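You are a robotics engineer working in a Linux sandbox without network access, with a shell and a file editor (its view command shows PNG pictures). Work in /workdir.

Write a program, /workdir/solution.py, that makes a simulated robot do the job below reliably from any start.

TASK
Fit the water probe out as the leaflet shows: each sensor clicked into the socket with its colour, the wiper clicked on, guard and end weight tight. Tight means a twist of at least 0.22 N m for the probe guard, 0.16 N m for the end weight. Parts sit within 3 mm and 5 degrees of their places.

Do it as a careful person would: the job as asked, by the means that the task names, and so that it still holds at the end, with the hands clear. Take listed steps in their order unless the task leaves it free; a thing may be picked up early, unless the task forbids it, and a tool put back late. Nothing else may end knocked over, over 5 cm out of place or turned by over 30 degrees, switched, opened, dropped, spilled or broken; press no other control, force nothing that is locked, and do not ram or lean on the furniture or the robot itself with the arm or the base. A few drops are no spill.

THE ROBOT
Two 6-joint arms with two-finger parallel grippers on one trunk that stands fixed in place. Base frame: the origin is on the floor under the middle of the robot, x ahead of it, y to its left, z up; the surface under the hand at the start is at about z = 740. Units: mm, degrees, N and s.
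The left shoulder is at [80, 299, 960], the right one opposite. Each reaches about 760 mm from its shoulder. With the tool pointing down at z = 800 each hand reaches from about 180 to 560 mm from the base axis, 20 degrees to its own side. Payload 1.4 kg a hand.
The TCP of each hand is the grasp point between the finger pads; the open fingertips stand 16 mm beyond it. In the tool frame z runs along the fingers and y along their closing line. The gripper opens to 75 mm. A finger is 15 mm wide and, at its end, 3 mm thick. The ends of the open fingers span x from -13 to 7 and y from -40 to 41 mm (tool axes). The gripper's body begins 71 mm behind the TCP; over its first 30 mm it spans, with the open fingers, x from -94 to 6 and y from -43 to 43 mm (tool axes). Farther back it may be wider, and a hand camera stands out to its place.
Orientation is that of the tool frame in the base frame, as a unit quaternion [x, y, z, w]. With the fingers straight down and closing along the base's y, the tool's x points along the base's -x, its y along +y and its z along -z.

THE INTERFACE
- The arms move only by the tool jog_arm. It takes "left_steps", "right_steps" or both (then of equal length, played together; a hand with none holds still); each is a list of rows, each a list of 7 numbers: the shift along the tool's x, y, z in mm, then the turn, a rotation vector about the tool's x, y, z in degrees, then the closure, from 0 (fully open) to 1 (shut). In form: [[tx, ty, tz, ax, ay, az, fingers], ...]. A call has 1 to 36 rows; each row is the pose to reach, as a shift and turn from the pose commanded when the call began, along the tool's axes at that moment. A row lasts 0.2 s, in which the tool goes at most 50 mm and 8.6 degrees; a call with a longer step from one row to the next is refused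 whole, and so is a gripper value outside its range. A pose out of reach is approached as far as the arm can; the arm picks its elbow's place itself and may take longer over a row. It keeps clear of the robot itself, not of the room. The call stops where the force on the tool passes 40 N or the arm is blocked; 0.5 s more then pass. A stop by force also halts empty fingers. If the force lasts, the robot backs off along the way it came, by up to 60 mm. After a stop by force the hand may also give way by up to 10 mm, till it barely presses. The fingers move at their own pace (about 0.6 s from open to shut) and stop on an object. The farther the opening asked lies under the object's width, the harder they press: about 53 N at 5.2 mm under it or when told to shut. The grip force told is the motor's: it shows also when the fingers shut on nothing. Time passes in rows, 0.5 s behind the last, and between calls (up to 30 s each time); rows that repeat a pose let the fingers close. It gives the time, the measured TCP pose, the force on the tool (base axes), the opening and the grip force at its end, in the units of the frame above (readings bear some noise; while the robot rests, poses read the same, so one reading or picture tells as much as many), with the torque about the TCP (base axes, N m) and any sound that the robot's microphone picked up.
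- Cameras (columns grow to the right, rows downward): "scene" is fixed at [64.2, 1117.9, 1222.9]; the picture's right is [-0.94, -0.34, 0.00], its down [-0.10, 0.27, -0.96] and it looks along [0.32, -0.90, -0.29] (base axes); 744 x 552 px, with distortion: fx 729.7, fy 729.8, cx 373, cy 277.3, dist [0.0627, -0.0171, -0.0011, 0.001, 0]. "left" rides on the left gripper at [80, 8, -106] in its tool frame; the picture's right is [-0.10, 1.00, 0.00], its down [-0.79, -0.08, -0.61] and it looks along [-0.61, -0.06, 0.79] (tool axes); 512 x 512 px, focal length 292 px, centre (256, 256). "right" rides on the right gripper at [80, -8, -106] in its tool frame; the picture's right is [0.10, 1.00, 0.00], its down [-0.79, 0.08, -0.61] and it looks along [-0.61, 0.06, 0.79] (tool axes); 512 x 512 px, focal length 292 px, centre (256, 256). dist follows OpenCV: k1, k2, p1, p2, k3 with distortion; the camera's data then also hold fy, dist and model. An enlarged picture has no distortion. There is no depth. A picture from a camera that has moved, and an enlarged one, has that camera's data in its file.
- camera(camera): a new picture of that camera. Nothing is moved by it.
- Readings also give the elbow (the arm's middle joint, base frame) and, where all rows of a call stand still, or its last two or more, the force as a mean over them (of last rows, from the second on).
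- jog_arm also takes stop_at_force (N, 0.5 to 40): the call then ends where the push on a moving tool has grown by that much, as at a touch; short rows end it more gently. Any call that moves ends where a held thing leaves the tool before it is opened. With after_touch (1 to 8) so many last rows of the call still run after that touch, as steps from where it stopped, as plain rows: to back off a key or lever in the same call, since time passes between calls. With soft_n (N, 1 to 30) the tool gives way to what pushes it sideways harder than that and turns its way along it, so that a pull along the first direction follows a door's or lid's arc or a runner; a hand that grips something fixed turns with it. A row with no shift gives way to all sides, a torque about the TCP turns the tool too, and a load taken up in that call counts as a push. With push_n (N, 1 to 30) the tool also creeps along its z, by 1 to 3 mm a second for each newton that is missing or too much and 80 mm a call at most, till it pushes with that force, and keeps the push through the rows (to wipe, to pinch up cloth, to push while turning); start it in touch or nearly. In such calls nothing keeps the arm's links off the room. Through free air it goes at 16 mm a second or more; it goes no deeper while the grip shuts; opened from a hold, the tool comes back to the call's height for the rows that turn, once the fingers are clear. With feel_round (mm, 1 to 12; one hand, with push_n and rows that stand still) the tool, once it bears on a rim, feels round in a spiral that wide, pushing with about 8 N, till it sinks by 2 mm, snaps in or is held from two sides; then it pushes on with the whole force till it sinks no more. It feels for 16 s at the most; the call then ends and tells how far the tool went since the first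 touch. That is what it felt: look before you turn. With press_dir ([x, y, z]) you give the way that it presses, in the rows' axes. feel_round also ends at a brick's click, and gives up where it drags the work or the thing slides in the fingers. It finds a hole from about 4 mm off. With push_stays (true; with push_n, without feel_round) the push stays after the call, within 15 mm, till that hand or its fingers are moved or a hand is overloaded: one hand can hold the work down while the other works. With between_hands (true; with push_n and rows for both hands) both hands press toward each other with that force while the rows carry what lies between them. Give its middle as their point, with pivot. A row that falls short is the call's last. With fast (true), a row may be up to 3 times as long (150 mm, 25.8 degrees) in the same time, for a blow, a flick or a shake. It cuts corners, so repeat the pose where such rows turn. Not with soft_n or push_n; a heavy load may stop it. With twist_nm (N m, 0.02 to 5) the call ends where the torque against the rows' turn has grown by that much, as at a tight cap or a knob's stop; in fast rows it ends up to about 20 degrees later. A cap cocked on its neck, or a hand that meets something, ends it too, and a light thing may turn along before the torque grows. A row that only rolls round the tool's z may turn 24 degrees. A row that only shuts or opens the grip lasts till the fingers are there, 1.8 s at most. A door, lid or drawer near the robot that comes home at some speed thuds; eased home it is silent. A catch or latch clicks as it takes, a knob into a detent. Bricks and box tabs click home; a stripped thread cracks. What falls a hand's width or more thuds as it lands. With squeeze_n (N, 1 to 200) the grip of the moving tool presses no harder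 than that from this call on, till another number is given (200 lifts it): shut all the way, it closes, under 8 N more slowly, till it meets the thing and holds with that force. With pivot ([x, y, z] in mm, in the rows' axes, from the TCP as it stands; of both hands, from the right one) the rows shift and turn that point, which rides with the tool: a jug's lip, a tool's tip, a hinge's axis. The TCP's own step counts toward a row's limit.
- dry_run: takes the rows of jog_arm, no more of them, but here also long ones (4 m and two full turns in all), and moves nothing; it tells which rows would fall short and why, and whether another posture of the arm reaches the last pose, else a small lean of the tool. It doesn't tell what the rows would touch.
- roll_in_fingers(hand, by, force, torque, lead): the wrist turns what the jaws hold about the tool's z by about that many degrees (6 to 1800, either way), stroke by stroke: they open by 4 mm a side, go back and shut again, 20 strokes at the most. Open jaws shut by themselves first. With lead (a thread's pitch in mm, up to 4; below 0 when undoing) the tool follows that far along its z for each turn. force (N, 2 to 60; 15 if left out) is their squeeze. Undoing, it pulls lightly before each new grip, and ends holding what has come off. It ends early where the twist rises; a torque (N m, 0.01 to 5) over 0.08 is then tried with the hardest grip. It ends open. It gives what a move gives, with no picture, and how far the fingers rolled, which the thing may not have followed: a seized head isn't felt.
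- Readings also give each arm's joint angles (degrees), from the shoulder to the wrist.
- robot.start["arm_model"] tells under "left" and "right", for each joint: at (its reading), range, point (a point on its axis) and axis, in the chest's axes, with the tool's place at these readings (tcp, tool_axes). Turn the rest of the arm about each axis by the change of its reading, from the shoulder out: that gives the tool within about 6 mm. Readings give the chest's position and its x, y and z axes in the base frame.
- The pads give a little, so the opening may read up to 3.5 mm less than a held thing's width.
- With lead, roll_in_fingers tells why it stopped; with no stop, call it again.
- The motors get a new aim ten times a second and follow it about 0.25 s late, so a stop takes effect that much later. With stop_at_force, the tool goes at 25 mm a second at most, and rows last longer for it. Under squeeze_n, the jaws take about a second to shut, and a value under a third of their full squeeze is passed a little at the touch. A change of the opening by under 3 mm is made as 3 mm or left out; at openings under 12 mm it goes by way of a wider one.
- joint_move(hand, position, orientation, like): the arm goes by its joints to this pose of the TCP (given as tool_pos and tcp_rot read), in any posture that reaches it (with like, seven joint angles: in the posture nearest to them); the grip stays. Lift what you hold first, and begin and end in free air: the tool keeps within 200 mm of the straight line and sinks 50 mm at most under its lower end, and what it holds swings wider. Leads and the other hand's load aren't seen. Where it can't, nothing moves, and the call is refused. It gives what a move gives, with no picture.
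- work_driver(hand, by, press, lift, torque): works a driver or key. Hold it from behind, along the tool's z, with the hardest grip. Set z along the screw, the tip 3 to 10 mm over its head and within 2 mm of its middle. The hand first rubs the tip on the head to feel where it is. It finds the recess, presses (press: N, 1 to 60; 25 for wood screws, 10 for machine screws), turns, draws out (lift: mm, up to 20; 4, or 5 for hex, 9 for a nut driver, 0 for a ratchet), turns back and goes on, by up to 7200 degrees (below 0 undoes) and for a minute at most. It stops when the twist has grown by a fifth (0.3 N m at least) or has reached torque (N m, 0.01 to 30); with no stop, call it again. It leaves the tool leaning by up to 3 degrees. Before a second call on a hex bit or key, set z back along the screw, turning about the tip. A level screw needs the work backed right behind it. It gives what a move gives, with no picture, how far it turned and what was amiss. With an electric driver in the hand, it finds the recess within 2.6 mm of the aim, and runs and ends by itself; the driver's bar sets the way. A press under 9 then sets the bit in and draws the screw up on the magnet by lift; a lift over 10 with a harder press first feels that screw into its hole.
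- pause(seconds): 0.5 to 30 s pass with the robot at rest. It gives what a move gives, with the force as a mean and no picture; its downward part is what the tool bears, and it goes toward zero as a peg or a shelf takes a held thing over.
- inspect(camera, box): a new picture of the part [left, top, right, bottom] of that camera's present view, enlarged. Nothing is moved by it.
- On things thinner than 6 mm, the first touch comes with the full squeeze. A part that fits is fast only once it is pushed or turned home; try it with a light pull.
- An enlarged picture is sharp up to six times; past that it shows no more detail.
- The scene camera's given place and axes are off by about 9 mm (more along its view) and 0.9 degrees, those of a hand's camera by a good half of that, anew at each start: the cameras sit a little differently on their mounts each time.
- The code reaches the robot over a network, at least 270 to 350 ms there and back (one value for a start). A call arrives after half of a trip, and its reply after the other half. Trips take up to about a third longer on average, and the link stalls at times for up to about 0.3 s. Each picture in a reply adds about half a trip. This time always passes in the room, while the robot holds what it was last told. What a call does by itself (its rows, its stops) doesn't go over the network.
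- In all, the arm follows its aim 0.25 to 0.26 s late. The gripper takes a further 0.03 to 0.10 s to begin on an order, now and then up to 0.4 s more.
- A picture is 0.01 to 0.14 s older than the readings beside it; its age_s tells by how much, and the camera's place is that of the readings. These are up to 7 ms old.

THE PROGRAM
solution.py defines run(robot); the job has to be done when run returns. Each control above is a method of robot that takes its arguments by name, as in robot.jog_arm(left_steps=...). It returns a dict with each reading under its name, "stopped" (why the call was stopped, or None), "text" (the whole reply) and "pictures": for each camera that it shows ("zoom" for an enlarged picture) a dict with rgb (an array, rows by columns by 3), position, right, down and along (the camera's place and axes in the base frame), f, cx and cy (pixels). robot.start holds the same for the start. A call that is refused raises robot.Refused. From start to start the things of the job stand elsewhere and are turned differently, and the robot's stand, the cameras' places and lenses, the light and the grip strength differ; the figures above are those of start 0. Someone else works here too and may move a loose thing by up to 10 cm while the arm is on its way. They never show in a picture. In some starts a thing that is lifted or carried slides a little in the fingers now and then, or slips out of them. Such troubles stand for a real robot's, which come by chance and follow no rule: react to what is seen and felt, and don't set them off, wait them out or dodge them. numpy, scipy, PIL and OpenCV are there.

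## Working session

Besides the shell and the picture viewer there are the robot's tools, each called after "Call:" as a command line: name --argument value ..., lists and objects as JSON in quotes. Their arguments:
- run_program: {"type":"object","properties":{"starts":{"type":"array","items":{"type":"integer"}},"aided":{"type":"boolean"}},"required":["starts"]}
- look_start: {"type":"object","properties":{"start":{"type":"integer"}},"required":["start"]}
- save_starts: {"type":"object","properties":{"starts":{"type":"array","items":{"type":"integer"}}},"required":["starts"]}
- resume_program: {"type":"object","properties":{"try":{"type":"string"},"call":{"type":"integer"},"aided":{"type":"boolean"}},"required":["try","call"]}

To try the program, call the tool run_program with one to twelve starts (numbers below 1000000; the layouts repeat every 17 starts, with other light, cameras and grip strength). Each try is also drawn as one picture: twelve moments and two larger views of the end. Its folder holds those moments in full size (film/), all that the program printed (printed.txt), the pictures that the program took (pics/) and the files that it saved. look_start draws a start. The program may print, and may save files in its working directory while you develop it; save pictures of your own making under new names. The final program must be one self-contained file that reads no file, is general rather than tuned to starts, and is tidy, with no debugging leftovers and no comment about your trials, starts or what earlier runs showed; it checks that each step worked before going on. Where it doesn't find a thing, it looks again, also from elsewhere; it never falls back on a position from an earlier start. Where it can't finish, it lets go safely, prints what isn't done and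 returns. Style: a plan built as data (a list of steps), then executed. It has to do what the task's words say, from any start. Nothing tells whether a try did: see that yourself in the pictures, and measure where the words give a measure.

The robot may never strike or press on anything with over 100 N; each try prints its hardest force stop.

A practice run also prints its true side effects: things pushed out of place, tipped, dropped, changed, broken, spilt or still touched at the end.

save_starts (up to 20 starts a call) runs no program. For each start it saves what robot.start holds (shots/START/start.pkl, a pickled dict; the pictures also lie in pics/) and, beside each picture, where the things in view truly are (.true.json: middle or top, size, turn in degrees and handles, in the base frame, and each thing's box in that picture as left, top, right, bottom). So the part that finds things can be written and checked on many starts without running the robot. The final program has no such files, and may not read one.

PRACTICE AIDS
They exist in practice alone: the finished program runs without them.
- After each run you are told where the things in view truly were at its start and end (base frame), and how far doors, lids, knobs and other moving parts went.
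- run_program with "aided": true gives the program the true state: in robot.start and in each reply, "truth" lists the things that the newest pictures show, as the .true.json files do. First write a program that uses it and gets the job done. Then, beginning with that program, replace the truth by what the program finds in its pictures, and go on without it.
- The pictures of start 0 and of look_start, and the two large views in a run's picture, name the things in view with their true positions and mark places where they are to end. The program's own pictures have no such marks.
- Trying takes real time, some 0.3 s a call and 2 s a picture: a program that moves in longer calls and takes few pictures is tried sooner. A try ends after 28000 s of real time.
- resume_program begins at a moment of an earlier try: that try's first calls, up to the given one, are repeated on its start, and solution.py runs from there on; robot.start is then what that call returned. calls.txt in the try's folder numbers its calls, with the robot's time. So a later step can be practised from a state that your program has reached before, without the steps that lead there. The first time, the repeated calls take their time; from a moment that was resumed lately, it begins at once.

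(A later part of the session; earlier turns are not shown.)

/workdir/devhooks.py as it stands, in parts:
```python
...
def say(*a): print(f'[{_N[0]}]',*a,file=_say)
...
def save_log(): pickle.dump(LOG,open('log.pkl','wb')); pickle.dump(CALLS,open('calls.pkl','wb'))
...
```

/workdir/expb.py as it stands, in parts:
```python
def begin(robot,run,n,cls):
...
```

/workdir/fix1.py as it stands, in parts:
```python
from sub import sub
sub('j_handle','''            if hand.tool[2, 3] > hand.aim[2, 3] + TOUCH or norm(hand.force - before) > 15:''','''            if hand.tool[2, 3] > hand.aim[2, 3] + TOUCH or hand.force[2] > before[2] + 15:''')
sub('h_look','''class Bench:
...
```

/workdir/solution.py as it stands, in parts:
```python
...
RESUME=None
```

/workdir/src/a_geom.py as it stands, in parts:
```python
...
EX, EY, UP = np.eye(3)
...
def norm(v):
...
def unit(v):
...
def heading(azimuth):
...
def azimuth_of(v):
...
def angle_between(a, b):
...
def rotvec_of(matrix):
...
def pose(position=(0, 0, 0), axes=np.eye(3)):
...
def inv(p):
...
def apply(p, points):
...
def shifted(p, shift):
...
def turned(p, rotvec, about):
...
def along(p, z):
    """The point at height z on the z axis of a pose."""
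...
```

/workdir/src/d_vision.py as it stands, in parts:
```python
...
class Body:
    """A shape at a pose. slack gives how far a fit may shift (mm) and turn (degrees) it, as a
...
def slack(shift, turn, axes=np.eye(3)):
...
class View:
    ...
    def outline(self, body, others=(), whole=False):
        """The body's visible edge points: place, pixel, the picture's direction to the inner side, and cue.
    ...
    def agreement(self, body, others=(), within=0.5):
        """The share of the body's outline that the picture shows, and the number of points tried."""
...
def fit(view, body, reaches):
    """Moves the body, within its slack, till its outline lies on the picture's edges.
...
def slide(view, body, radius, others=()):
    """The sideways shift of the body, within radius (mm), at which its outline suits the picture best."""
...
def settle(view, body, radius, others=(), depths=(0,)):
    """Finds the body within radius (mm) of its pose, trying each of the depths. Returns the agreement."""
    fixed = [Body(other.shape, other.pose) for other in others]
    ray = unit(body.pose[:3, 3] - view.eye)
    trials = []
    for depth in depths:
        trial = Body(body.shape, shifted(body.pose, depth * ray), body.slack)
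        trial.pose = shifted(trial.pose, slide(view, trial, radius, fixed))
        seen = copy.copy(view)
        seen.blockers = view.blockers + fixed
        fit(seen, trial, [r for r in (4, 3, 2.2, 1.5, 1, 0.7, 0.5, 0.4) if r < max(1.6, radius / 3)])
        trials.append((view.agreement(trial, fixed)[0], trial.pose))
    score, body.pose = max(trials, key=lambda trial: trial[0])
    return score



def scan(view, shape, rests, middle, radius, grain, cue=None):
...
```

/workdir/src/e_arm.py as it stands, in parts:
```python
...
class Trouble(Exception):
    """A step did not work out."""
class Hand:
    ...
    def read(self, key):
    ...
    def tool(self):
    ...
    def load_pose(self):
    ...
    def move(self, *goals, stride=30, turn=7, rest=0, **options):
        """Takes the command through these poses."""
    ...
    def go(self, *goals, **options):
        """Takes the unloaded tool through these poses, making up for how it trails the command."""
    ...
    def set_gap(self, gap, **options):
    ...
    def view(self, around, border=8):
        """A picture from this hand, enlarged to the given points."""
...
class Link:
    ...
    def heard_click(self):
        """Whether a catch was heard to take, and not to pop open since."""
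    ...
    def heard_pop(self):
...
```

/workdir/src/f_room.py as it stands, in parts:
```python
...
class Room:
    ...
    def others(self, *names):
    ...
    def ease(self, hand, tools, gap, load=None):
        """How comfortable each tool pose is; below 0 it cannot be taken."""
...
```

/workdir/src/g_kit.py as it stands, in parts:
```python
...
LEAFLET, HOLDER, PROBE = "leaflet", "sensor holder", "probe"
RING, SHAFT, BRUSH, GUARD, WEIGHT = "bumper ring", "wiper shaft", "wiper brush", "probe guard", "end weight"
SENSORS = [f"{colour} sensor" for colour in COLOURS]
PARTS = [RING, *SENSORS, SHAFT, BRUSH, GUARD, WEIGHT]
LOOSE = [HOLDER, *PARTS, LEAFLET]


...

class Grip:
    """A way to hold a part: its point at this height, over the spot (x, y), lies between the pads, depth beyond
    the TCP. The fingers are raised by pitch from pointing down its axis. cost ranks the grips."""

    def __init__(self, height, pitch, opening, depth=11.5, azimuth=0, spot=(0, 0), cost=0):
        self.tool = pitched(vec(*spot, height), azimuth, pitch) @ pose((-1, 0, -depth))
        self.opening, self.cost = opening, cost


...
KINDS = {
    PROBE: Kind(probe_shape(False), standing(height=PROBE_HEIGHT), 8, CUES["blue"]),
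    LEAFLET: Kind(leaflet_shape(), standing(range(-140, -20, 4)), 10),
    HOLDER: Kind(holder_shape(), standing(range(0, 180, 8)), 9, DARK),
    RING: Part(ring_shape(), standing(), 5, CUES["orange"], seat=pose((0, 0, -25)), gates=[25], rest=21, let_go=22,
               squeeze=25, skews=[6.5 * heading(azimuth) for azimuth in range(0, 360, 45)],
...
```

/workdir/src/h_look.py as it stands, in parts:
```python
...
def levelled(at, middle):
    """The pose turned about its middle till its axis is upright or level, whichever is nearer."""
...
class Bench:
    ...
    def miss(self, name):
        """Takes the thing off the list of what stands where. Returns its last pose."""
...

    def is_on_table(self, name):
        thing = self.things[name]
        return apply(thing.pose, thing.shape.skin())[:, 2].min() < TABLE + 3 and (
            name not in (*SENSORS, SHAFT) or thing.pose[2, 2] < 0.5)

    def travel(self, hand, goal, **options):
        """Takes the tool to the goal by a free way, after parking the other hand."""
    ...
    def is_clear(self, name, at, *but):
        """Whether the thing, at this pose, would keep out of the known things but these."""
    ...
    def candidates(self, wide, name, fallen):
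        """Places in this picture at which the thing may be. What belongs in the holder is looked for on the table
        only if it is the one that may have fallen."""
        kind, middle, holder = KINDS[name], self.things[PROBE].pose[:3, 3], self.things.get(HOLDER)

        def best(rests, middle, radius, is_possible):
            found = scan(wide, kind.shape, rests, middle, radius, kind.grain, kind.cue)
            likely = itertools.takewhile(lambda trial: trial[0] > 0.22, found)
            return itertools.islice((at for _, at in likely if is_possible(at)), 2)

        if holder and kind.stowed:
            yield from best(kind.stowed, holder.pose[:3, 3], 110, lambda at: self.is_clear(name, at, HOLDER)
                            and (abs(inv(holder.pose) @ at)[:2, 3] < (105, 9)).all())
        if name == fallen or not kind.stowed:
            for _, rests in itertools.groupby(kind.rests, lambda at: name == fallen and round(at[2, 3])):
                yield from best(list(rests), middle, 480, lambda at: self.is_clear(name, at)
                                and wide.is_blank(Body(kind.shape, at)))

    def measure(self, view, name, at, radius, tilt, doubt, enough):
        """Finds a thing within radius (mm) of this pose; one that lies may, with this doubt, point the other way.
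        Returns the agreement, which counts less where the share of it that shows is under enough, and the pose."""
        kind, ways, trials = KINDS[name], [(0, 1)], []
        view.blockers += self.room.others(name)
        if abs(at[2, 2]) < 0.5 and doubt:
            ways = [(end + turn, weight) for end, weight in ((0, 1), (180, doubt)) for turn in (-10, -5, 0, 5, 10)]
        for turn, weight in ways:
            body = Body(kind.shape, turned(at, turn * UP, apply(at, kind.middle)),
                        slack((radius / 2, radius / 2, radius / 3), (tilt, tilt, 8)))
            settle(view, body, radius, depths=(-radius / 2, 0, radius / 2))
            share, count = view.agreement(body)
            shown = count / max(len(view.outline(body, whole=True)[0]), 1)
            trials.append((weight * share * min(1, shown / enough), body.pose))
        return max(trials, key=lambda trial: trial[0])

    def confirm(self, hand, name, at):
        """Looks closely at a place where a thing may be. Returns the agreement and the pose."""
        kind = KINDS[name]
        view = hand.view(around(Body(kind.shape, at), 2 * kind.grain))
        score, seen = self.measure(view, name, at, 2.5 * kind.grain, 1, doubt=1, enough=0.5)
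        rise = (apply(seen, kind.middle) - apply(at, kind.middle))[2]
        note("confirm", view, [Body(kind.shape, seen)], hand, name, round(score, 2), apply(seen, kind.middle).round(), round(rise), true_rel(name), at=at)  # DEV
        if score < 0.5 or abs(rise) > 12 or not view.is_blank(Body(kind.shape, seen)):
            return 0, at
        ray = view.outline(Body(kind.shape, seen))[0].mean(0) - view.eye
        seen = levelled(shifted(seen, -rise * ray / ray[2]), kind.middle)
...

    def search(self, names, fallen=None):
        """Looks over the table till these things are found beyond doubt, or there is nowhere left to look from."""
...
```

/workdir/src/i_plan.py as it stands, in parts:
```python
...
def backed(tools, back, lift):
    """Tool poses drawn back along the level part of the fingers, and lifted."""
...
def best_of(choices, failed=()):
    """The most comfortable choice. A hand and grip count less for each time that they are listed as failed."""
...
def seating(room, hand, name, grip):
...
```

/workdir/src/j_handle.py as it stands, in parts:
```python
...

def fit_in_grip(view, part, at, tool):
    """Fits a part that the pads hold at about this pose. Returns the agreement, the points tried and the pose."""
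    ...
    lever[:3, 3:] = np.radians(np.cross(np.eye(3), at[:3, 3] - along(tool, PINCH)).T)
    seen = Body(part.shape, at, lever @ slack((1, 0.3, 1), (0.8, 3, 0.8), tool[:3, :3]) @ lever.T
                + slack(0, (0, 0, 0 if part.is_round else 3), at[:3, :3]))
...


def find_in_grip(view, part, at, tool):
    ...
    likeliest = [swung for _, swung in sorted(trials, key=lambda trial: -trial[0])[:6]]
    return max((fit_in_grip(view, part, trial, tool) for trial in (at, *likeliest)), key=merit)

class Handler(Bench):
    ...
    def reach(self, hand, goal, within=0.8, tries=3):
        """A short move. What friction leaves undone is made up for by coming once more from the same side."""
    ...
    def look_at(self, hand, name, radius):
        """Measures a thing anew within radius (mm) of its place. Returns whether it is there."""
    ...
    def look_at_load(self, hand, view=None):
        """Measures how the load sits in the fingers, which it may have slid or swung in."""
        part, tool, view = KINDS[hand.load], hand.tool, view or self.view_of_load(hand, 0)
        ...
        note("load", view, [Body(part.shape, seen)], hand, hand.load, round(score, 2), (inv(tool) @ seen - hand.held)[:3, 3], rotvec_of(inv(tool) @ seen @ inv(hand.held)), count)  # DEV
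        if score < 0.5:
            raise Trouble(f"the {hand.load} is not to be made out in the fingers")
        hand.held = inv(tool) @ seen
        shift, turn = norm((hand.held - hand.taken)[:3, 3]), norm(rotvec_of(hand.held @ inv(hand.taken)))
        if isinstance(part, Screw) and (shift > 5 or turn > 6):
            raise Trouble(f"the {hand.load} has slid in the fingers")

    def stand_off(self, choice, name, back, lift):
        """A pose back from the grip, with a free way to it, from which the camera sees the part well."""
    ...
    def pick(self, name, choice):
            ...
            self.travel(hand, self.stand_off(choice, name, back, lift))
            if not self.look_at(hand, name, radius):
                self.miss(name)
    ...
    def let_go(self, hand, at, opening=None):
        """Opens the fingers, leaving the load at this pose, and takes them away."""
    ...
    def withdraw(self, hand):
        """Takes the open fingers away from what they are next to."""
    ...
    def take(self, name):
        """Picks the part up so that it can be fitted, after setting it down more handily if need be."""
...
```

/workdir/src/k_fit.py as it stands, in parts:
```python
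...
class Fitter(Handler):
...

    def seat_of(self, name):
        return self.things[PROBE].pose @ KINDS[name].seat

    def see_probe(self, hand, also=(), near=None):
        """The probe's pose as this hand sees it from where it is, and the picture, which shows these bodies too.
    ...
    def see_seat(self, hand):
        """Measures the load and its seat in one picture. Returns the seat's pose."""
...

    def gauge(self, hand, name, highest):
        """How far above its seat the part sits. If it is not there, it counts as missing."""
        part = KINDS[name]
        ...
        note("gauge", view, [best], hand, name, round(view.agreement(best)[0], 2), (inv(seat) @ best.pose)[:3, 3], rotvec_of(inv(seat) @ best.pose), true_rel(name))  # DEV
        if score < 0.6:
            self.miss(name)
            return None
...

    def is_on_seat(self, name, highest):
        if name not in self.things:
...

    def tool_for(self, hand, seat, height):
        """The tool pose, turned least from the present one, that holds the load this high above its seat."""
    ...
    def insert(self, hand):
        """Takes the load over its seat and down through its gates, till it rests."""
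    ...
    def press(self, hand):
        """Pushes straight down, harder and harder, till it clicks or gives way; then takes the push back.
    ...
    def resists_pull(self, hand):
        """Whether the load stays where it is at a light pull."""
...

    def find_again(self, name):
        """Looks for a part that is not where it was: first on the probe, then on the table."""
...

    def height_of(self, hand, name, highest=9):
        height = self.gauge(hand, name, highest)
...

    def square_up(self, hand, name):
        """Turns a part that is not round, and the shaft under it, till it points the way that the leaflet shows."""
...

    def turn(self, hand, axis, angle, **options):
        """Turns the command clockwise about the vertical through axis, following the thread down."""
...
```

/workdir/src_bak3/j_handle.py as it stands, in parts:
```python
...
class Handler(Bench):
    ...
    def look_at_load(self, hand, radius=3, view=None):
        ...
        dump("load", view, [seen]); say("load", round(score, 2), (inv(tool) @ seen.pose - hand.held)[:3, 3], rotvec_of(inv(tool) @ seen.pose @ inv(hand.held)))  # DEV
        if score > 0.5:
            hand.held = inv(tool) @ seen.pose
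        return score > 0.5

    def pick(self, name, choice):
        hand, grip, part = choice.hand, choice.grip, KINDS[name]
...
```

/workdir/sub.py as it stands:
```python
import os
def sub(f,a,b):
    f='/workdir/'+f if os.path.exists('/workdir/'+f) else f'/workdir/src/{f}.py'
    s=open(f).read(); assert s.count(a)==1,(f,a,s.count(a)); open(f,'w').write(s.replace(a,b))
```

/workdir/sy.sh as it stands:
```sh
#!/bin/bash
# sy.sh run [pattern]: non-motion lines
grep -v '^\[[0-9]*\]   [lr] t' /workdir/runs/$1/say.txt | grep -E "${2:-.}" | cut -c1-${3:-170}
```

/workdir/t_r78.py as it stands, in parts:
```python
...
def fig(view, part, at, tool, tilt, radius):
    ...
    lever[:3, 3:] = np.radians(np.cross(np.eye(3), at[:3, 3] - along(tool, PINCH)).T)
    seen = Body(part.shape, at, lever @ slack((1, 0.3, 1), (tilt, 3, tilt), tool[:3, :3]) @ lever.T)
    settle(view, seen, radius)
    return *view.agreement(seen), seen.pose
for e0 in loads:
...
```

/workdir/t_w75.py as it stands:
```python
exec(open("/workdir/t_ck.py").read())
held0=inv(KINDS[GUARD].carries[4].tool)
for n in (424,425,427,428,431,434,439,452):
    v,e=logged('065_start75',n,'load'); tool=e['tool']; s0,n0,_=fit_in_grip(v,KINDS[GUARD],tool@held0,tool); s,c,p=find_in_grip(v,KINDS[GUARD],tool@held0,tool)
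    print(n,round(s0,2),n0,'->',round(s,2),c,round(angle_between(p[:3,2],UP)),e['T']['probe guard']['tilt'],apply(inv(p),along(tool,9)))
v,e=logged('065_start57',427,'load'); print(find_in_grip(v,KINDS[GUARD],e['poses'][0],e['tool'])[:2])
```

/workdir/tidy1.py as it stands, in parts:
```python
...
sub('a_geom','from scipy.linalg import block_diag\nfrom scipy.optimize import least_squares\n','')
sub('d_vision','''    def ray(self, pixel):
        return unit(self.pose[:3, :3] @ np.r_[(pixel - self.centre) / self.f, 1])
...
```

```bash
cd /workdir && python3 - <<'E'
from sub import sub
sub('d_vision','''    ray = unit(body.pose[:3, 3] - view.eye)
    trials = []
    for depth in depths:
        trial = Body(body.shape, shifted(body.pose, depth * ray), body.slack)
        trial.pose = shifted(trial.pose, slide(view, trial, radius, fixed))
        seen = copy.copy(view)
        seen.blockers = view.blockers + fixed
        fit(seen, trial, [r for r in (4, 3, 2.2, 1.5, 1, 0.7, 0.5, 0.4) if r < max(1.6, radius / 3)])
        trials.append((view.agreement(trial, fixed)[0], trial.pose))
    score, body.pose = max(trials, key=lambda trial: trial[0])
    return score


''','''    ray, seen = unit(body.pose[:3, 3] - view.eye), copy.copy(view)
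    seen.blockers = view.blockers + fixed
    starts = [shifted(body.pose, depth * ray) for depth in depths]
    starts = [shifted(at, slide(view, Body(body.shape, at), radius, fixed)) for at in starts]
    trials = []
    for at in starts + [body.pose] * (radius < 7):
        trial = Body(body.shape, at, body.slack)
        fit(seen, trial, [r for r in (4, 3, 2.2, 1.5, 1, 0.7, 0.5, 0.4) if r < max(1.6, radius / 3)])
        trials.append((seen.agreement(trial)[0], trial.pose))
    score, body.pose = max(trials, key=lambda trial: trial[0])
    return score

''')
sub('j_handle','''def fit_in_grip(view, part, at, tool):''','''def fit_in_grip(view, part, at, tool, tilt=0.8):''')
sub('j_handle','''slack((1, 0.3, 1), (0.8, 3, 0.8), tool[:3, :3])''','''slack((1, 0.3, 1), (tilt, 3, tilt), tool[:3, :3])''')
sub('j_handle','''    return max((fit_in_grip(view, part, trial, tool) for trial in (at, *likeliest)), key=merit)''','''    return max((fit_in_grip(view, part, trial, tool, 3) for trial in (at, *likeliest)), key=merit)''')
sub('j_handle','''        if score < 0.5:
            raise Trouble(f"the {hand.load} is not to be made out in the fingers")
        hand.held = inv(tool) @ seen
        shift, turn = norm((hand.held - hand.taken)[:3, 3]), norm(rotvec_of(hand.held @ inv(hand.taken)))
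        if isinstance(part, Screw) and (shift > 5 or turn > 6):
''','''        if score > 0.5:
            hand.held = inv(tool) @ seen
        shift, turn = norm((hand.held - hand.taken)[:3, 3]), norm(rotvec_of(hand.held @ inv(hand.taken)))
        if isinstance(part, Screw) and (score <= 0.5 or shift > 5 or turn > 6):
''')
sub('j_handle','''        """Measures how the load sits in the fingers, which it may have slid or swung in."""''','''        """Measures how the load sits in the fingers. A heavy one that has slid or swung far is not held well."""''')
E
sed -i 's/    return \*view.agreement(seen), seen.pose/    return (*view.agreement(seen), seen.pose)/' src/j_handle.py; python3 t_r78.py | cut -c1-90; python3 t_w75.py; cat mk.sh; cat exp0.py; cat exp30.py | head -30
```

```text
124 0 ['0.97/0.6', '0.97/0.6', '0.97/0.6', '0.97/0.6', '0.97/0.6']
126 0 ['0.98/0.7', '0.98/0.7', '0.98/0.7', '0.98/0.7', '0.98/0.7']
128 0 ['0.97/0.3', '0.97/0.4', '0.96/0.4', '0.96/0.5', '0.96/0.5']
130 0 ['0.97/0.3', '0.97/0.3', '0.97/0.3', '0.97/0.3', '0.97/0.3']
135 3 ['0.93/3.3', '0.94/3.4', '0.96/3.4', '0.80/3.5', '0.95/3.4']
140 4 ['0.81/2.6', '0.89/4.0', '0.89/4.0', '0.85/3.9', '0.84/3.9']
144 2 ['0.97/2.2', '0.96/2.3', '0.95/2.2', '0.47/1.9', '0.80/1.6']
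147 2 ['0.99/2.2', '0.96/2.2', '0.95/2.2', '0.49/1.9', '0.95/2.2']
150 2 ['0.97/2.2', '0.96/2.1', '0.94/2.1', '0.48/2.3', '0.94/2.1']
152 0 ['0.95/0.3', '0.95/0.3', '0.95/0.3', '0.95/0.2', '0.95/0.3']
157 6 ['0.39/0.7', '0.47/2.3', '0.92/5.6', '0.42/0.9', '0.76/5.7']
160 4 ['0.98/4.0', '0.98/4.0', '0.98/4.0', '0.98/4.0', '0.98/4.0']
162 0 ['0.99/0.6', '0.99/0.6', '0.99/0.7', '0.99/0.7', '0.99/0.6']
166 1 ['0.99/0.7', '0.99/0.7', '0.99/0.7', '0.99/0.7', '0.99/0.7']
424 0.38 301 -> 0.92 318 105 104 [-9.21 -0.44 17.9 ]
425 0.36 312 -> 0.89 410 105 104 [-9.26 -0.06 17.85]
427 0.33 292 -> 0.81 396 16 16 [-9.52 -0.09 17.63]
428 0.34 291 -> 0.87 396 15 16 [-9.31  0.08 17.78]
431 0.37 289 -> 0.77 396 10 10 [-9.23 -0.08 17.81]
434 0.43 292 -> 0.6 407 42 41 [-6.8   0.86 20.15]
439 0.38 291 -> 0.68 398 59 58 [-7.7  -0.12 19.56]
452 0.39 297 -> 0.78 394 67 67 [-9.29 -0.07 17.86]
(0.6755852842809364, 299)
#!/bin/bash
# mk.sh upto exp.py [run call]
cd /workdir; cat src/[a-$1]_*.py devhooks.py expb.py $2 > solution.py
if [ -n "$3" ]; then echo "RESUME=('$3',$4)" >> solution.py; else echo "RESUME=None" >> solution.py; fi
python3 -m py_compile solution.py

def run(robot):
    B=begin(robot,*RESUME,Fitter)
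    try:
        c=best_of(holding(B.room,h,BRUSH,B.things[BRUSH].pose,g) for h in B.hands for g in KINDS[BRUSH].grips[8:])
        h=c.hand; say('choice',h.name,c.ease); h.closure=1-c.grip.opening/75
        B.travel(h,backed(c.tool,25,15)); B.fitted.remove(BRUSH); B.gauge(h,BRUSH,3)
        tool=B.seat_seen@inv(B.things[BRUSH].pose)@c.tool; axis=B.seat_seen[:3,3]
        B.reach(h,tool); h.set_gap(0,squeeze_n=200)
        for k in range(4):
            h.move(turned(h.aim,4*UP,axis),rest=1); h.view([axis]); say('turn',k,h.twist_about(axis),true_rel(BRUSH),true_rel(SHAFT))
        h.set_gap(c.grip.opening); B.withdraw(h); B.gauge(h,BRUSH,3)
    except Exception: say(traceback.format_exc()[-900:])
    save_log()
```

```bash
cd /workdir && cat > exp32.py <<'E'

def run(robot):
    B=begin(robot,*RESUME,Fitter)
    try:
        h=min(B.hands,key=lambda h:norm((h.tool-B.seat_of(BRUSH))[:3,3])); B.fitted.remove(BRUSH); axis=B.seat_of(BRUSH)[:3,3]; t0=h.tool
        say('probe yaw',azimuth_of(B.things[PROBE].pose[:3,0]),'brush',azimuth_of(B.seat_of(BRUSH)[:3,0]),'tool',inv(B.seat_of(BRUSH))@t0)
        for lift,turn in ((0,0),(30,0),(60,0),(90,0),(60,25),(30,25),(0,25),(0,-25),(30,-25),(60,-25)):
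            goal=shifted(turned(t0,turn*UP,axis),lift*UP); e=B.room.ease(h,[goal],h.gap)[0]
            say('view',lift,turn,round(e))
            if e>0:
                B.things[BRUSH]=Body(KINDS[BRUSH].shape,B.seat_of(BRUSH)); h.go(goal); B.gauge(h,BRUSH,3)
    except Exception: say(traceback.format_exc()[-900:])
    save_log()
E
./mk.sh l exp32.py 066_start82 316; ls runs/066_start82/ck | tr '\n' ' '
```

```text
121.pkl 156.pkl 193.pkl 225.pkl 275.pkl 316.pkl 510.pkl 60.pkl 85.pkl 
```

Call:
resume_program --try "066_start82" --call 316 --aided true

```text
start 82: the program ran to its end; ended at 444 s after 9 calls; force stops 0; side effects: none; picture: runs/067_start82/film.png
truly, at the start (base frame, mm): bumper ring middle [624.0, 99.0, 745.0], turned -109.0 degrees; green oxygen sensor middle [327.0, 582.0, 783.0], turned -45.0 degrees; blue acidity sensor middle [353.0, 556.0, 783.0], turned -45.0 degrees; yellow turbidity sensor middle [378.0, 531.0, 783.0], turned -45.0 degrees; red conductivity sensor middle [404.0, 505.0, 783.0], turned -45.0 degrees; wiper shaft middle [429.0, 480.0, 795.0], turned -45.0 degrees; wiper brush middle [462.0, 447.0, 780.0], turned -45.0 degrees; probe guard middle [568.0, 272.0, 769.0], turned 107.0 degrees; end weight middle [318.0, 211.0, 750.0], turned 52.0 degrees; sensor holder middle [394.0, 515.0, 765.0], turned -45.0 degrees; probe leaflet middle [626.0, 589.0, 873.0], turned -34.0 degrees
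truly, at the end (base frame, mm): bumper ring middle [425.0, 368.0, 830.0], turned -71.0 degrees; green oxygen sensor middle [441.0, 368.0, 877.0], turned -80.0 degrees; blue acidity sensor middle [408.0, 368.0, 877.0], turned -84.0 degrees; yellow turbidity sensor middle [424.0, 384.0, 877.0], turned -103.0 degrees; red conductivity sensor middle [424.0, 351.0, 877.0], turned -50.0 degrees; wiper shaft middle [424.0, 368.0, 889.0], turned -31.0 degrees; wiper brush middle [428.0, 362.0, 931.0], turned -51.0 degrees; probe guard middle [568.0, 272.0, 769.0], turned 107.0 degrees; end weight middle [318.0, 211.0, 750.0], turned 52.0 degrees; sensor holder middle [394.0, 515.0, 765.0], turned -45.0 degrees; probe leaflet middle [626.0, 589.0, 873.0], turned -34.0 degrees
```

```bash
cd /workdir && ./sy.sh 067_start82 'yaw|view|gauge|Error|^ *\[' 150 | grep -v "probe None"; python3 mont.py tmp/m.png 4 360 runs/067_start82/dbg/*gauge*
```

```text
[316] probe yaw 135.17304796794934 brush -44.82695203205065 tool [[ -0.59  -0.16   0.79 -16.99]
 [ -0.1    0.99   0.12  -2.13]
 [ -0.8   -0.    -0.59  57.42]
 [  0.     0.     0.     1.  ]]
[316] view 0 0 30
[318] gauge wiper brush 0.82 [-0.01  0.01  0.21] [ 0.08 -0.   -0.7 ] ('T', 428, 362, 917, -51, 0)
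[318] view 30 0 30
[320] gauge wiper brush 0.77 [0.18 0.03 0.16] [ 0.04 -0.02 -5.49] ('T', 428, 362, 917, -51, 0)
[320] view 60 0 30
[322] gauge wiper brush 0.88 [ 0.12 -0.02  0.22] [-0.02  0.02 -4.92] ('T', 428, 362, 917, -51, 0)
[322] view 90 0 30
[325] Traceback (most recent call last):
    B.things[BRUSH]=Body(KINDS[BRUSH].shape,B.seat_of(BRUSH)); h.go(goal); B.gauge(h,BRUSH,3)
  File "solution.py", line 1689, in gauge
    probe, view = self.see_probe(hand, [self.things[name]])
```

View /workdir/tmp/m.png

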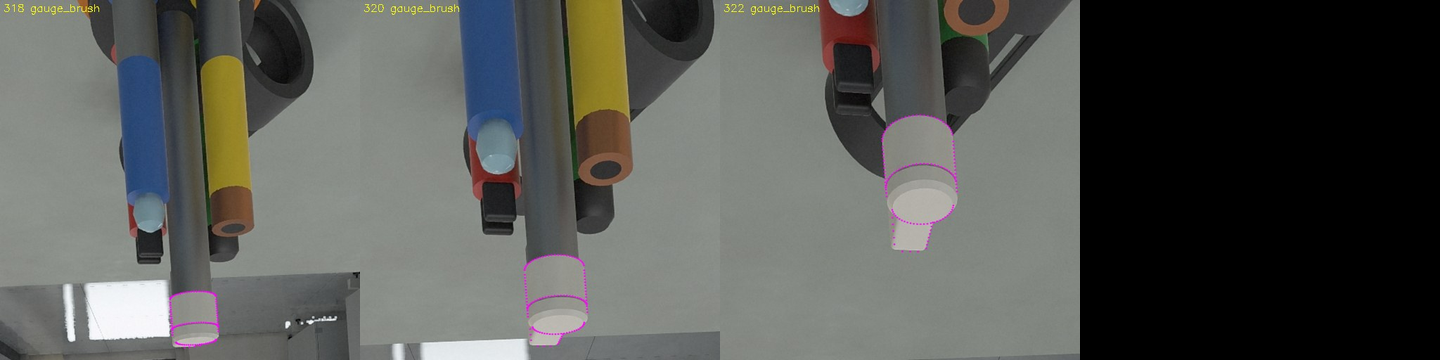

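```bash
cd /workdir && python3 - <<'E'
from sub import sub
# brush
s=open('src/k_fit.py').read()
a=s.index("    def square_up(self, hand, name):"); b=s.index("    def turn(self, hand, axis")
s=s[:a]+'''    def square_up(self, name):
        """Turns a part that is not round, and the shaft under it, till it points the way that the leaflet shows.
        Which way it points is seen from above."""
        hand = max(self.hands, key=lambda hand: (hand.grip in KINDS[name].grips, hand.tool[2, 3] < 1000))
        hand.closure = 1 - hand.grip.opening / 75
        for allowed in (2, 2, 2.5, 3, 3.5):
            self.travel(hand, backed(self.seat_of(name) @ hand.grip.tool, 15, 72))
            self.height_of(hand, name)
            off = inv(self.seat_of(name)) @ self.things[name].pose
            skew = azimuth_of(off[:3, 0])
            if abs(skew) < allowed:
                return
            hand.go(backed(self.seat_seen @ off @ hand.grip.tool, 15, 25), stride=15)
            tool = self.see_probe(hand)[0] @ KINDS[name].seat @ off @ hand.grip.tool
            self.reach(hand, tool)
            hand.set_gap(0)
            hand.move(turned(hand.aim, -skew * UP, (tool @ inv(hand.grip.tool))[:3, 3]), rest=1)
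            hand.set_gap(hand.grip.opening)
            self.withdraw(hand)
        raise Trouble(f"the {name} points the wrong way")

    def push_home(self, name):
        """Sets the part into its socket and presses till it is heard to click or resists a pull."""
        hand = self.take(name)
        self.link.sounds = ""
        self.insert(hand)
        for _ in range(5):
            may_hold = self.press(hand)
            clicked = self.link.heard_click()
            aside, height = (0, 0) if clicked else hand.off(self.see_seat(hand))
            if aside > 4.5 or angle_between(hand.load_pose[:3, 2], UP) > 6 and not clicked:
                break
            if clicked or may_hold and height < 2.5 and self.resists_pull(hand):
                self.let_go(hand, self.seat_of(name))
                if self.height_of(hand, name) < (2 if clicked else 0.9) and not self.link.heard_pop():
                    return
                break
            self.link.sounds = ""
        raise Trouble(f"the {name} has not clicked in")

    def click_in(self, name):
        if not (self.link.heard_click() and self.is_on_seat(name, 2)):
            self.push_home(name)
        if not KINDS[name].is_round:
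            self.square_up(name)
            if self.link.heard_pop():
                raise Trouble(f"the {name} has come loose")

'''+s[b:]
a=s.index("    def find_again(self, name):"); b=s.index("    def height_of(")
s=s[:a]+'''    def look_on_probe(self, name):
        part = KINDS[name]
        choice = best_of(seating(self.room, hand, name, grip) for hand in self.hands for grip in part.grips)
        if choice:
            self.things[name] = Body(part.shape, self.seat_of(name))
            self.travel(choice.hand, self.stand_off(choice, name, 45, 15))
            self.gauge(choice.hand, name, part.gates[-1], least=0.72)

    def look_on_table(self, name):
        self.search([thing for thing in LOOSE if thing not in self.fitted], fallen=name)

    def find_again(self, name):
        """Looks for a part that is not where it was, first where the hands are."""
        at_probe = any(norm((hand.tool - self.seat_of(name))[:2, 3]) < 85 for hand in self.hands)
        for look in (self.look_on_probe, self.look_on_table)[::1 if at_probe else -1]:
            look(name)
            if name in self.things:
                return
        raise Trouble(f"the {name} is nowhere to be seen")

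'''+s[b:]
open('src/k_fit.py','w').write(s)
sub('k_fit','def gauge(self, hand, name, highest):','def gauge(self, hand, name, highest, least=0.6):')
sub('k_fit','''        """How far above its seat the part sits. If it is not there, it counts as missing."""''','''        """How far above its seat the part sits. If it agrees less than least with the picture, it is missing."""''')
sub('k_fit','''        if score < 0.6:
            self.miss(name)''','''        if score < least:
            self.miss(name)''')
# lean
sub('g_kit','''class Grip:
''','''def leaning(at):
    """The poses into which a rod can lean that stands upright at this pose in a hole of the holder."""
    return [turned(at, lean * heading(azimuth), along(at, HOLE_DEPTH))
            for lean, step in ((5.5, 90), (11, 45)) for azimuth in range(0, 360, step)]


class Grip:
''')
sub('g_kit','''PARTS = [RING, *SENSORS, SHAFT, BRUSH, GUARD, WEIGHT]
LOOSE = [HOLDER, *PARTS, LEAFLET]
''','''RODS = [*SENSORS, SHAFT]
PARTS = [RING, *RODS, BRUSH, GUARD, WEIGHT]
LOOSE = [HOLDER, *PARTS, LEAFLET]
HOLE_DEPTH = 22
''')
sub('h_look','name not in (*SENSORS, SHAFT) or','name not in RODS or')
sub('h_look','''            yield from best(kind.stowed, holder.pose[:3, 3], 110, lambda at: self.is_clear(name, at, HOLDER)
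                            and (abs(inv(holder.pose) @ at)[:2, 3] < (105, 9)).all())
''','''            rests = kind.stowed + leaning(kind.stowed[0]) * (name == fallen and name in RODS)
            yield from best(rests, holder.pose[:3, 3], 110, lambda at: self.is_clear(name, at, HOLDER)
                            and (abs(along(inv(holder.pose) @ at, HOLE_DEPTH))[:2] < (105, 9)).all())
''')
s=open('src/h_look.py').read()
a=s.index("    def measure(self"); b=s.index("    def confirm(")
s=s[:a]+'''    def measure(self, view, name, at, radius, tilt, doubt, enough):
        """Finds a thing within radius (mm) of this pose. With this doubt, one that lies may point the other way,
        and a rod in the holder may lean. Returns the agreement, which counts less where the share of the thing that
        shows is under enough, and the pose."""
        kind = KINDS[name]
        view.blockers += self.room.others(name)

        def trial(start, tilt, weight=1):
            body = Body(kind.shape, start, slack((radius / 2, radius / 2, radius / 3), (tilt, tilt, 8)))
            settle(view, body, radius, depths=(-radius / 2, 0, radius / 2))
            share, count = view.agreement(body)
            shown = count / max(len(view.outline(body, whole=True)[0]), 1)
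            return weight * share * min(1, shown / enough), body.pose

        trials = [trial(at, tilt)]
        if doubt and abs(at[2, 2]) < 0.5:
            trials += [trial(turned(at, (end + turn) * UP, apply(at, kind.middle)), tilt, doubt if end else 1)
                       for end in (0, 180) for turn in (-10, -5, 0, 5, 10) if end or turn]
        elif doubt and name in RODS and trials[0][0] < 0.88:
            trials += [trial(lean, 2.5, 0.92) for lean in leaning(levelled(at, HOLE_DEPTH * UP))]
        return max(trials, key=lambda trial: trial[0])

'''+s[b:]
open('src/h_look.py','w').write(s)
sub('j_handle','''            if not self.look_at(hand, name, radius):''','''            if not self.look_at(hand, name, 6 if self.is_on_seat(name, 30) else radius):''')
s=open('src/k_fit.py').read()
a=s.index("    def is_on_seat("); b=s.index("    def tool_for(")
on=s[a:b]; s=s[:a]+s[b:]
a=s.index("    def seat_of("); b=s.index("    def see_probe(")
so=s[a:b]; s=s[:a]+s[b:]
open('src/k_fit.py','w').write(s)
sub('h_look','    def is_on_table(self, name):',so+on+'    def is_on_table(self, name):')
E
./mk.sh l exp0.py 066_start76 256; cat > /tmp/x.txt <<'E'
E
grep -n "def restore" -A5 devhooks.py
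```

```text
44:def restore(robot,run,n):
45-    _LAST['robot']=robot; _N[0]=n
46-    return _U(open(f'/workdir/runs/{run}/ck/{n}.pkl','rb')).load()
47-
48-TN={'bumper ring':'bumper ring','green sensor':'green oxygen sensor','blue sensor':'blue acidity sensor','yellow sensor':'yellow turbidity sensor','red sensor':'red conductivity sensor','wiper shaft':'wiper shaft','wiper brush':'wiper brush','probe guard':'probe guard','end weight':'end weight','sensor holder':'sensor holder','leaflet':'probe leaflet'}
49-def from_truth(T):
```

Call:
resume_program --try "066_start76" --call 256 --aided true

```text
start 76: the program ran to its end; ended at 1738 s after 482 calls; force stops 0; side effects: none; picture: runs/068_start76/film.png
truly, at the start (base frame, mm): bumper ring middle [401.0, 19.0, 745.0], turned -25.0 degrees; green oxygen sensor middle [421.0, 316.0, 783.0], turned -94.0 degrees; blue acidity sensor middle [419.0, 280.0, 783.0], turned -94.0 degrees; yellow turbidity sensor middle [416.0, 244.0, 783.0], turned -94.0 degrees; red conductivity sensor middle [414.0, 208.0, 783.0], turned -94.0 degrees; wiper shaft middle [411.0, 172.0, 795.0], turned -94.0 degrees; wiper brush middle [408.0, 126.0, 780.0], turned -94.0 degrees; probe guard middle [360.0, -226.0, 769.0], turned 165.0 degrees; end weight middle [560.0, -245.0, 750.0], turned 71.0 degrees; sensor holder middle [415.0, 222.0, 765.0], turned -94.0 degrees
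truly, at the end (base frame, mm): bumper ring middle [510.0, 9.0, 830.0], turned -41.0 degrees; green oxygen sensor middle [522.0, -2.0, 877.0], turned -135.0 degrees; blue acidity sensor middle [498.0, 21.0, 877.0], turned -96.0 degrees; yellow turbidity sensor middle [522.0, 21.0, 877.0], turned -153.0 degrees; red conductivity sensor middle [498.0, -2.0, 877.0], turned -97.0 degrees; wiper shaft middle [351.0, 324.0, 746.0], turned -175.0 degrees; wiper brush middle [405.0, 126.0, 780.0], turned -95.0 degrees; probe guard middle [360.0, -226.0, 769.0], turned 165.0 degrees; end weight middle [560.0, -245.0, 750.0], turned 71.0 degrees; silicone bung middle [470.0, 565.0, 753.0], turned -90.0 degrees; sensor holder middle [413.0, 222.0, 765.0], turned -95.0 degrees
Trying again: the wiper shaft slipped out of the fingers.
Trying again: the wiper shaft cannot be reached.
Trying again: neither hand can take the wiper shaft.
Trying again: the wiper shaft cannot be reached.
Trying again: neither hand can take the wiper shaft.
Stopped: neither hand can take the wiper shaft.
Not done: wiper shaft, wiper brush, probe guard, end weight.
```

```bash
cd /workdir && ./sy.sh 068_start76 'shaft' 165 | grep -v CHECKP | head -70
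```

```text
[256] STEP wiper shaft 1 368.0
[263] confirm wiper shaft 0.94 [403. 179. 794.] -1 ('T', 409, 179, 743, -109, 12)
[264] confirm wiper shaft 0.68 [872.  22. 745.] -1 ('T', 409, 179, 743, -109, 12)
[265] confirm wiper shaft 0.55 [744. -17. 748.] 2 ('T', 409, 179, 743, -109, 12)
[266] confirm wiper shaft 0.37 [902. 291. 795.] 4 ('T', 409, 179, 743, -109, 12)
[267] confirm wiper shaft 0.46 [617. 276. 793.] 2 ('T', 409, 179, 743, -109, 12)
[268] confirm wiper shaft 0.37 [901. 293. 819.] 3 ('T', 409, 179, 743, -109, 12)
[269] confirm wiper shaft 0.75 [838. 289. 821.] 4 ('T', 409, 179, 743, -109, 12)
[286] choice wiper shaft right 0 22 False
[288] look wiper shaft 0.9 [405.67 179.16 750.76] [ 2.88 -0.01  7.3 ] [-5.32 -6.63  0.3 ] ('T', 409, 179, 743, -109, 12)
[290] look wiper shaft 0.98 [407.   175.9  748.35] [ 1.33 -3.27 -2.41] [-0.93 -0.22 -2.35] ('T', 409, 179, 743, -109, 12)
[297] load wiper shaft 0.81 [ 4.56  1.75 -2.8 ] [-0.38  3.84  1.3 ] 194
[298] TROUBLE the wiper shaft slipped out of the fingers ('T', 542, 212, 738, 69, 90)
[298] STEP wiper shaft 62 470.9
[306] confirm wiper shaft 0.64 [ 392. -294.  750.] 4 ('T', 545, 226, 738, 66, 90)
[307] confirm wiper shaft 0.65 [763. -27. 742.] -4 ('T', 545, 226, 738, 66, 90)
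[308] confirm wiper shaft 0.51 [861. 288. 798.] 7 ('T', 545, 226, 738, 66, 90)
[309] confirm wiper shaft 0.45 [506.  43. 787.] -4 ('T', 545, 226, 738, 66, 90)
[310] confirm wiper shaft 0.38 [898. 291. 819.] 2 ('T', 545, 226, 738, 66, 90)
[311] confirm wiper shaft 0.75 [841. 287. 822.] 5 ('T', 545, 226, 738, 66, 90)
[321] confirm wiper shaft 0.4 [489.  89. 745.] -1 ('T', 545, 226, 738, 66, 90)
[322] confirm wiper shaft 0.38 [367. 293. 750.] 4 ('T', 545, 226, 738, 66, 90)
[323] confirm wiper shaft 0.46 [517.  42. 786.] -4 ('T', 545, 226, 738, 66, 90)
[324] confirm wiper shaft 0.46 [573. 232. 796.] 5 ('T', 545, 226, 738, 66, 90)
[325] confirm wiper shaft 0.4 [609.  43. 812.] -4 ('T', 545, 226, 738, 66, 90)
[326] confirm wiper shaft 0.4 [583. 137. 814.] -2 ('T', 545, 226, 738, 66, 90)
[333] confirm wiper shaft 0.79 [529. 217. 747.] 1 ('T', 545, 226, 738, 66, 90)
[334] confirm wiper shaft 0.77 [454.  22. 743.] -3 ('T', 545, 226, 738, 66, 90)
[335] confirm wiper shaft 0.39 [450.   5. 789.] -1 ('T', 545, 226, 738, 66, 90)
[336] confirm wiper shaft 0.49 [ 615. -147.  791.] 1 ('T', 545, 226, 738, 66, 90)
[337] confirm wiper shaft 0.58 [ 611. -145.  825.] 8 ('T', 545, 226, 738, 66, 90)
[338] confirm wiper shaft 0.32 [592. -13. 818.] 1 ('T', 545, 226, 738, 66, 90)
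[343] confirm wiper shaft 0.4 [437.  13. 744.] -2 ('T', 545, 226, 738, 66, 90)
[344] confirm wiper shaft 0.4 [440.  30. 740.] -6 ('T', 545, 226, 738, 66, 90)
[345] confirm wiper shaft 0.65 [ 364. -267.  793.] 2 ('T', 545, 226, 738, 66, 90)
[346] confirm wiper shaft 0.56 [ 627. -143.  803.] 12 ('T', 545, 226, 738, 66, 90)
[347] confirm wiper shaft 0.62 [ 348. -269.  816.] 0 ('T', 545, 226, 738, 66, 90)
[348] confirm wiper shaft 0.57 [ 603. -152.  819.] 3 ('T', 545, 226, 738, 66, 90)
[352] confirm wiper shaft 0.79 [532. 220. 743.] -3 ('T', 545, 226, 738, 66, 90)
[353] confirm wiper shaft 0.6 [453.  21. 745.] -1 ('T', 545, 226, 738, 66, 90)
[354] confirm wiper shaft 0.85 [ 646. -140.  789.] -2 ('T', 545, 226, 738, 66, 90)
[355] confirm wiper shaft 0.46 [ 627. -142.  790.] 0 ('T', 545, 226, 738, 66, 90)
[356] confirm wiper shaft 0.56 [ 627. -144.  812.] -5 ('T', 545, 226, 738, 66, 90)
[357] confirm wiper shaft 0.46 [610.  -6. 818.] 2 ('T', 545, 226, 738, 66, 90)
[362] confirm wiper shaft 0.75 [511.  73. 747.] 1 ('T', 545, 226, 738, 66, 90)
[363] confirm wiper shaft 0.56 [527.  73. 748.] 2 ('T', 545, 226, 738, 66, 90)
[364] confirm wiper shaft 0.47 [598. 270. 788.] -3 ('T', 545, 226, 738, 66, 90)
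[365] confirm wiper shaft 0.51 [592. 211. 793.] 2 ('T', 545, 226, 738, 66, 90)
[366] confirm wiper shaft 0.54 [584. 128. 826.] 9 ('T', 545, 226, 738, 66, 90)
[367] confirm wiper shaft 0.49 [610.  38. 820.] 3 ('T', 545, 226, 738, 66, 90)
[371] confirm wiper shaft 0.51 [364. 294. 751.] 5 ('T', 545, 226, 738, 66, 90)
[372] confirm wiper shaft 0.7 [627. 277. 742.] -4 ('T', 545, 226, 738, 66, 90)
[373] confirm wiper shaft 0.33 [482. 244. 789.] -1 ('T', 545, 226, 738, 66, 90)
[374] confirm wiper shaft 0.39 [586. 238. 784.] -6 ('T', 545, 226, 738, 66, 90)
[375] confirm wiper shaft 0.33 [461. 257. 813.] -3 ('T', 545, 226, 738, 66, 90)
[376] confirm wiper shaft 0.42 [555. 240. 812.] -4 ('T', 545, 226, 738, 66, 90)
[380] confirm wiper shaft 0.4 [582. 204. 754.] 8 ('T', 545, 226, 738, 66, 90)
[381] confirm wiper shaft 0.71 [620. 277. 746.] 0 ('T', 545, 226, 738, 66, 90)
[382] confirm wiper shaft 0.48 [590. 231. 786.] -5 ('T', 545, 226, 738, 66, 90)
[383] confirm wiper shaft 0.32 [524. 237. 792.] 1 ('T', 545, 226, 738, 66, 90)
[384] confirm wiper shaft 0.46 [568. 241. 813.] -3 ('T', 545, 226, 738, 66, 90)
[385] confirm wiper shaft 0.34 [519. 251. 809.] -7 ('T', 545, 226, 738, 66, 90)
[390] confirm wiper shaft 0.51 [ 601. -115.  751.] 5 ('T', 545, 226, 738, 66, 90)
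[391] confirm wiper shaft 0.67 [ 615. -106.  735.] -11 ('T', 545, 226, 738, 66, 90)
[392] confirm wiper shaft 0.41 [931. -84. 793.] 2 ('T', 545, 226, 738, 66, 90)
[393] confirm wiper shaft 0.37 [970. -67. 793.] 3 ('T', 545, 226, 738, 66, 90)
[394] confirm wiper shaft 0.41 [889. -89. 817.] 1 ('T', 545, 226, 738, 66, 90)
[395] confirm wiper shaft 0.38 [898. -99. 809.] -7 ('T', 545, 226, 738, 66, 90)
[399] confirm wiper shaft 0.19 [ 520. -256.  741.] -5 ('T', 545, 226, 738, 66, 90)
[400] confirm wiper shaft 0.23 [ 510. -241.  749.] 3 ('T', 545, 226, 738, 66, 90)
```

```bash
cd /workdir && grep -E "^\[29[1-8]\]" runs/068_start76/say.txt | cut -c1-250; ./sy.sh 068_start76 'shaft' 165 | grep -v "CHECKP" | awk -F'[][]' '$2>400' | awk '!/confirm/ || $5>0.74' | head -40; d=runs/068_start76/dbg; python3 mont.py tmp/m.png 4 360 $d/0288_look* $d/0290_look* $d/0297_load* $d/0311_conf* $d/0333_conf* $d/0334_conf* $d/0354_conf* $d/0362_conf*
```

```text
[291]   r t460.2 [393.7  183.14 842.88] n3 err [ 0.87  0.66 -0.43] [ 0.27 -0.29  0.04] F[-3.3, -6.1, 0.5] T[0.07, 0.03, 0.03] gap 24.8/0.0  
[291] reach 0 [ 0.87  0.65 -0.43]
[292]   r t462.1 [393.41 182.95 844.89] n5 err [0.57 0.46 1.58] [ 0.24 -0.01  0.05] F[-3.1, -4.4, 0.7] T[0.02, 0.01, -0.02] gap 24.8/0.1  
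[292] reach 1 [0.57 0.46 1.57]
[293]   r t463.7 [393.43 181.47 841.04] n4 err [ 0.59 -1.02 -2.27] [-0.4   0.16 -0.05] F[-6.7, -8.6, 1.2] T[0.03, -0.04, -0.03] gap 24.8/0.1  
[293] reach 2 [ 0.59 -1.02 -2.27]
[294]   r t465.1 [393.23 181.57 841.33] n2 err [ 0.39 -0.91 -1.98] [-0.48  0.11 -0.09] F[1.2, -0.2, 2.1] T[-0.07, 0.05, -0.05] gap 10.6/52.2 {'squeeze_n': 200} 
[294] gripped 10.6 [ 1.87 -0.53  1.06]
[295]   r t466.4 [391.92 182.67 852.95] n2 err [-1.31  1.11 -0.38] [0.25 0.31 0.  ] F[4.2, 8.8, -2.2] T[0.02, -0.01, 0.03] gap 11.9/0.0  
[296]   r t468.0 [393.14 180.27 881.5 ] n4 err [-0.09 -1.3  -1.83] [-0.1   0.08  0.1 ] F[-0.7, -0.9, -2.7] T[0.09, 0.01, 0.0] gap 10.6/52.8  
[297] load wiper shaft 0.81 [ 4.56  1.75 -2.8 ] [-0.38  3.84  1.3 ] 194
[298]   r t470.9 [440.93 102.27 962.17] n10 err [-55.9   93.61 -69.93] [-5.55 -1.4  29.53] F[0.1, 0.6, -0.6] T[0.0, -0.03, -0.01] gap 0.0/40.5  stopped in row 5 (right hand): the held thing left the tool; the commanded pose is now the measured one
[298] TROUBLE the wiper shaft slipped out of the fingers ('T', 542, 212, 738, 69, 90)
[298] CHECKPOINT 298 wiper shaft
[298] STEP wiper shaft 62 470.9
[406] confirm wiper shaft 0.76 [536. 219. 750.] 4 ('T', 545, 226, 738, 66, 90)
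[407] confirm wiper shaft 0.81 [536. 225. 745.] -1 ('T', 545, 226, 738, 66, 90)
[454] choice wiper shaft left 13 16 True
[457] look wiper shaft 0.61 [487.38 247.92 742.47] [-0.79  1.85 -3.53] [0.28 0.63 0.76] ('T', 545, 226, 738, 66, 90)
[459] look wiper shaft 0.84 [485.29 246.55 743.88] [-2.09 -1.38  1.42] [-0.33 -0.74 -0.24] ('T', 545, 226, 738, 66, 90)
[464] load wiper shaft 0.93 [-0.25  0.37  1.72] [ 0.19 -0.47  0.27] 135
[466] load wiper shaft 0.92 [-0.05 -0.04 -0.02] [0.08 0.59 0.03] 135
[478] choice wiper shaft left 3 14 False
[480] look wiper shaft 0.94 [338.5  270.07 741.84] [-1.37 -3.7  -4.16] [-1.66 -0.15 -0.21] ('T', 351, 324, 738, -175, 90)
[480] TROUBLE the wiper shaft cannot be reached ('T', 351, 324, 738, -175, 90)
[480] STEP wiper shaft 449 1026.8
[513] TROUBLE neither hand can take the wiper shaft ('T', 351, 324, 738, -175, 90)
[513] STEP wiper shaft 452 1076.8
[535] confirm wiper shaft 0.97 [339. 328. 748.] 2 ('T', 351, 324, 738, -175, 90)
[546] choice wiper shaft left 4 13 False
[549] look wiper shaft 0.78 [340.57 246.7  691.16] [ -4.04 -30.16 -54.84] [-1.02 -0.09  0.05] ('T', 351, 324, 738, -175, 90)
[549] TROUBLE the wiper shaft cannot be reached ('T', 351, 324, 738, -175, 90)
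[549] STEP wiper shaft 543 1198.2
[582] TROUBLE neither hand can take the wiper shaft ('T', 351, 324, 738, -175, 90)
[582] STEP wiper shaft 546 1248.2
[689] confirm wiper shaft 0.78 [597. 133. 745.] -1 ('T', 351, 324, 738, -175, 90)
[736] TROUBLE neither hand can take the wiper shaft ('T', 351, 324, 738, -175, 90)
```

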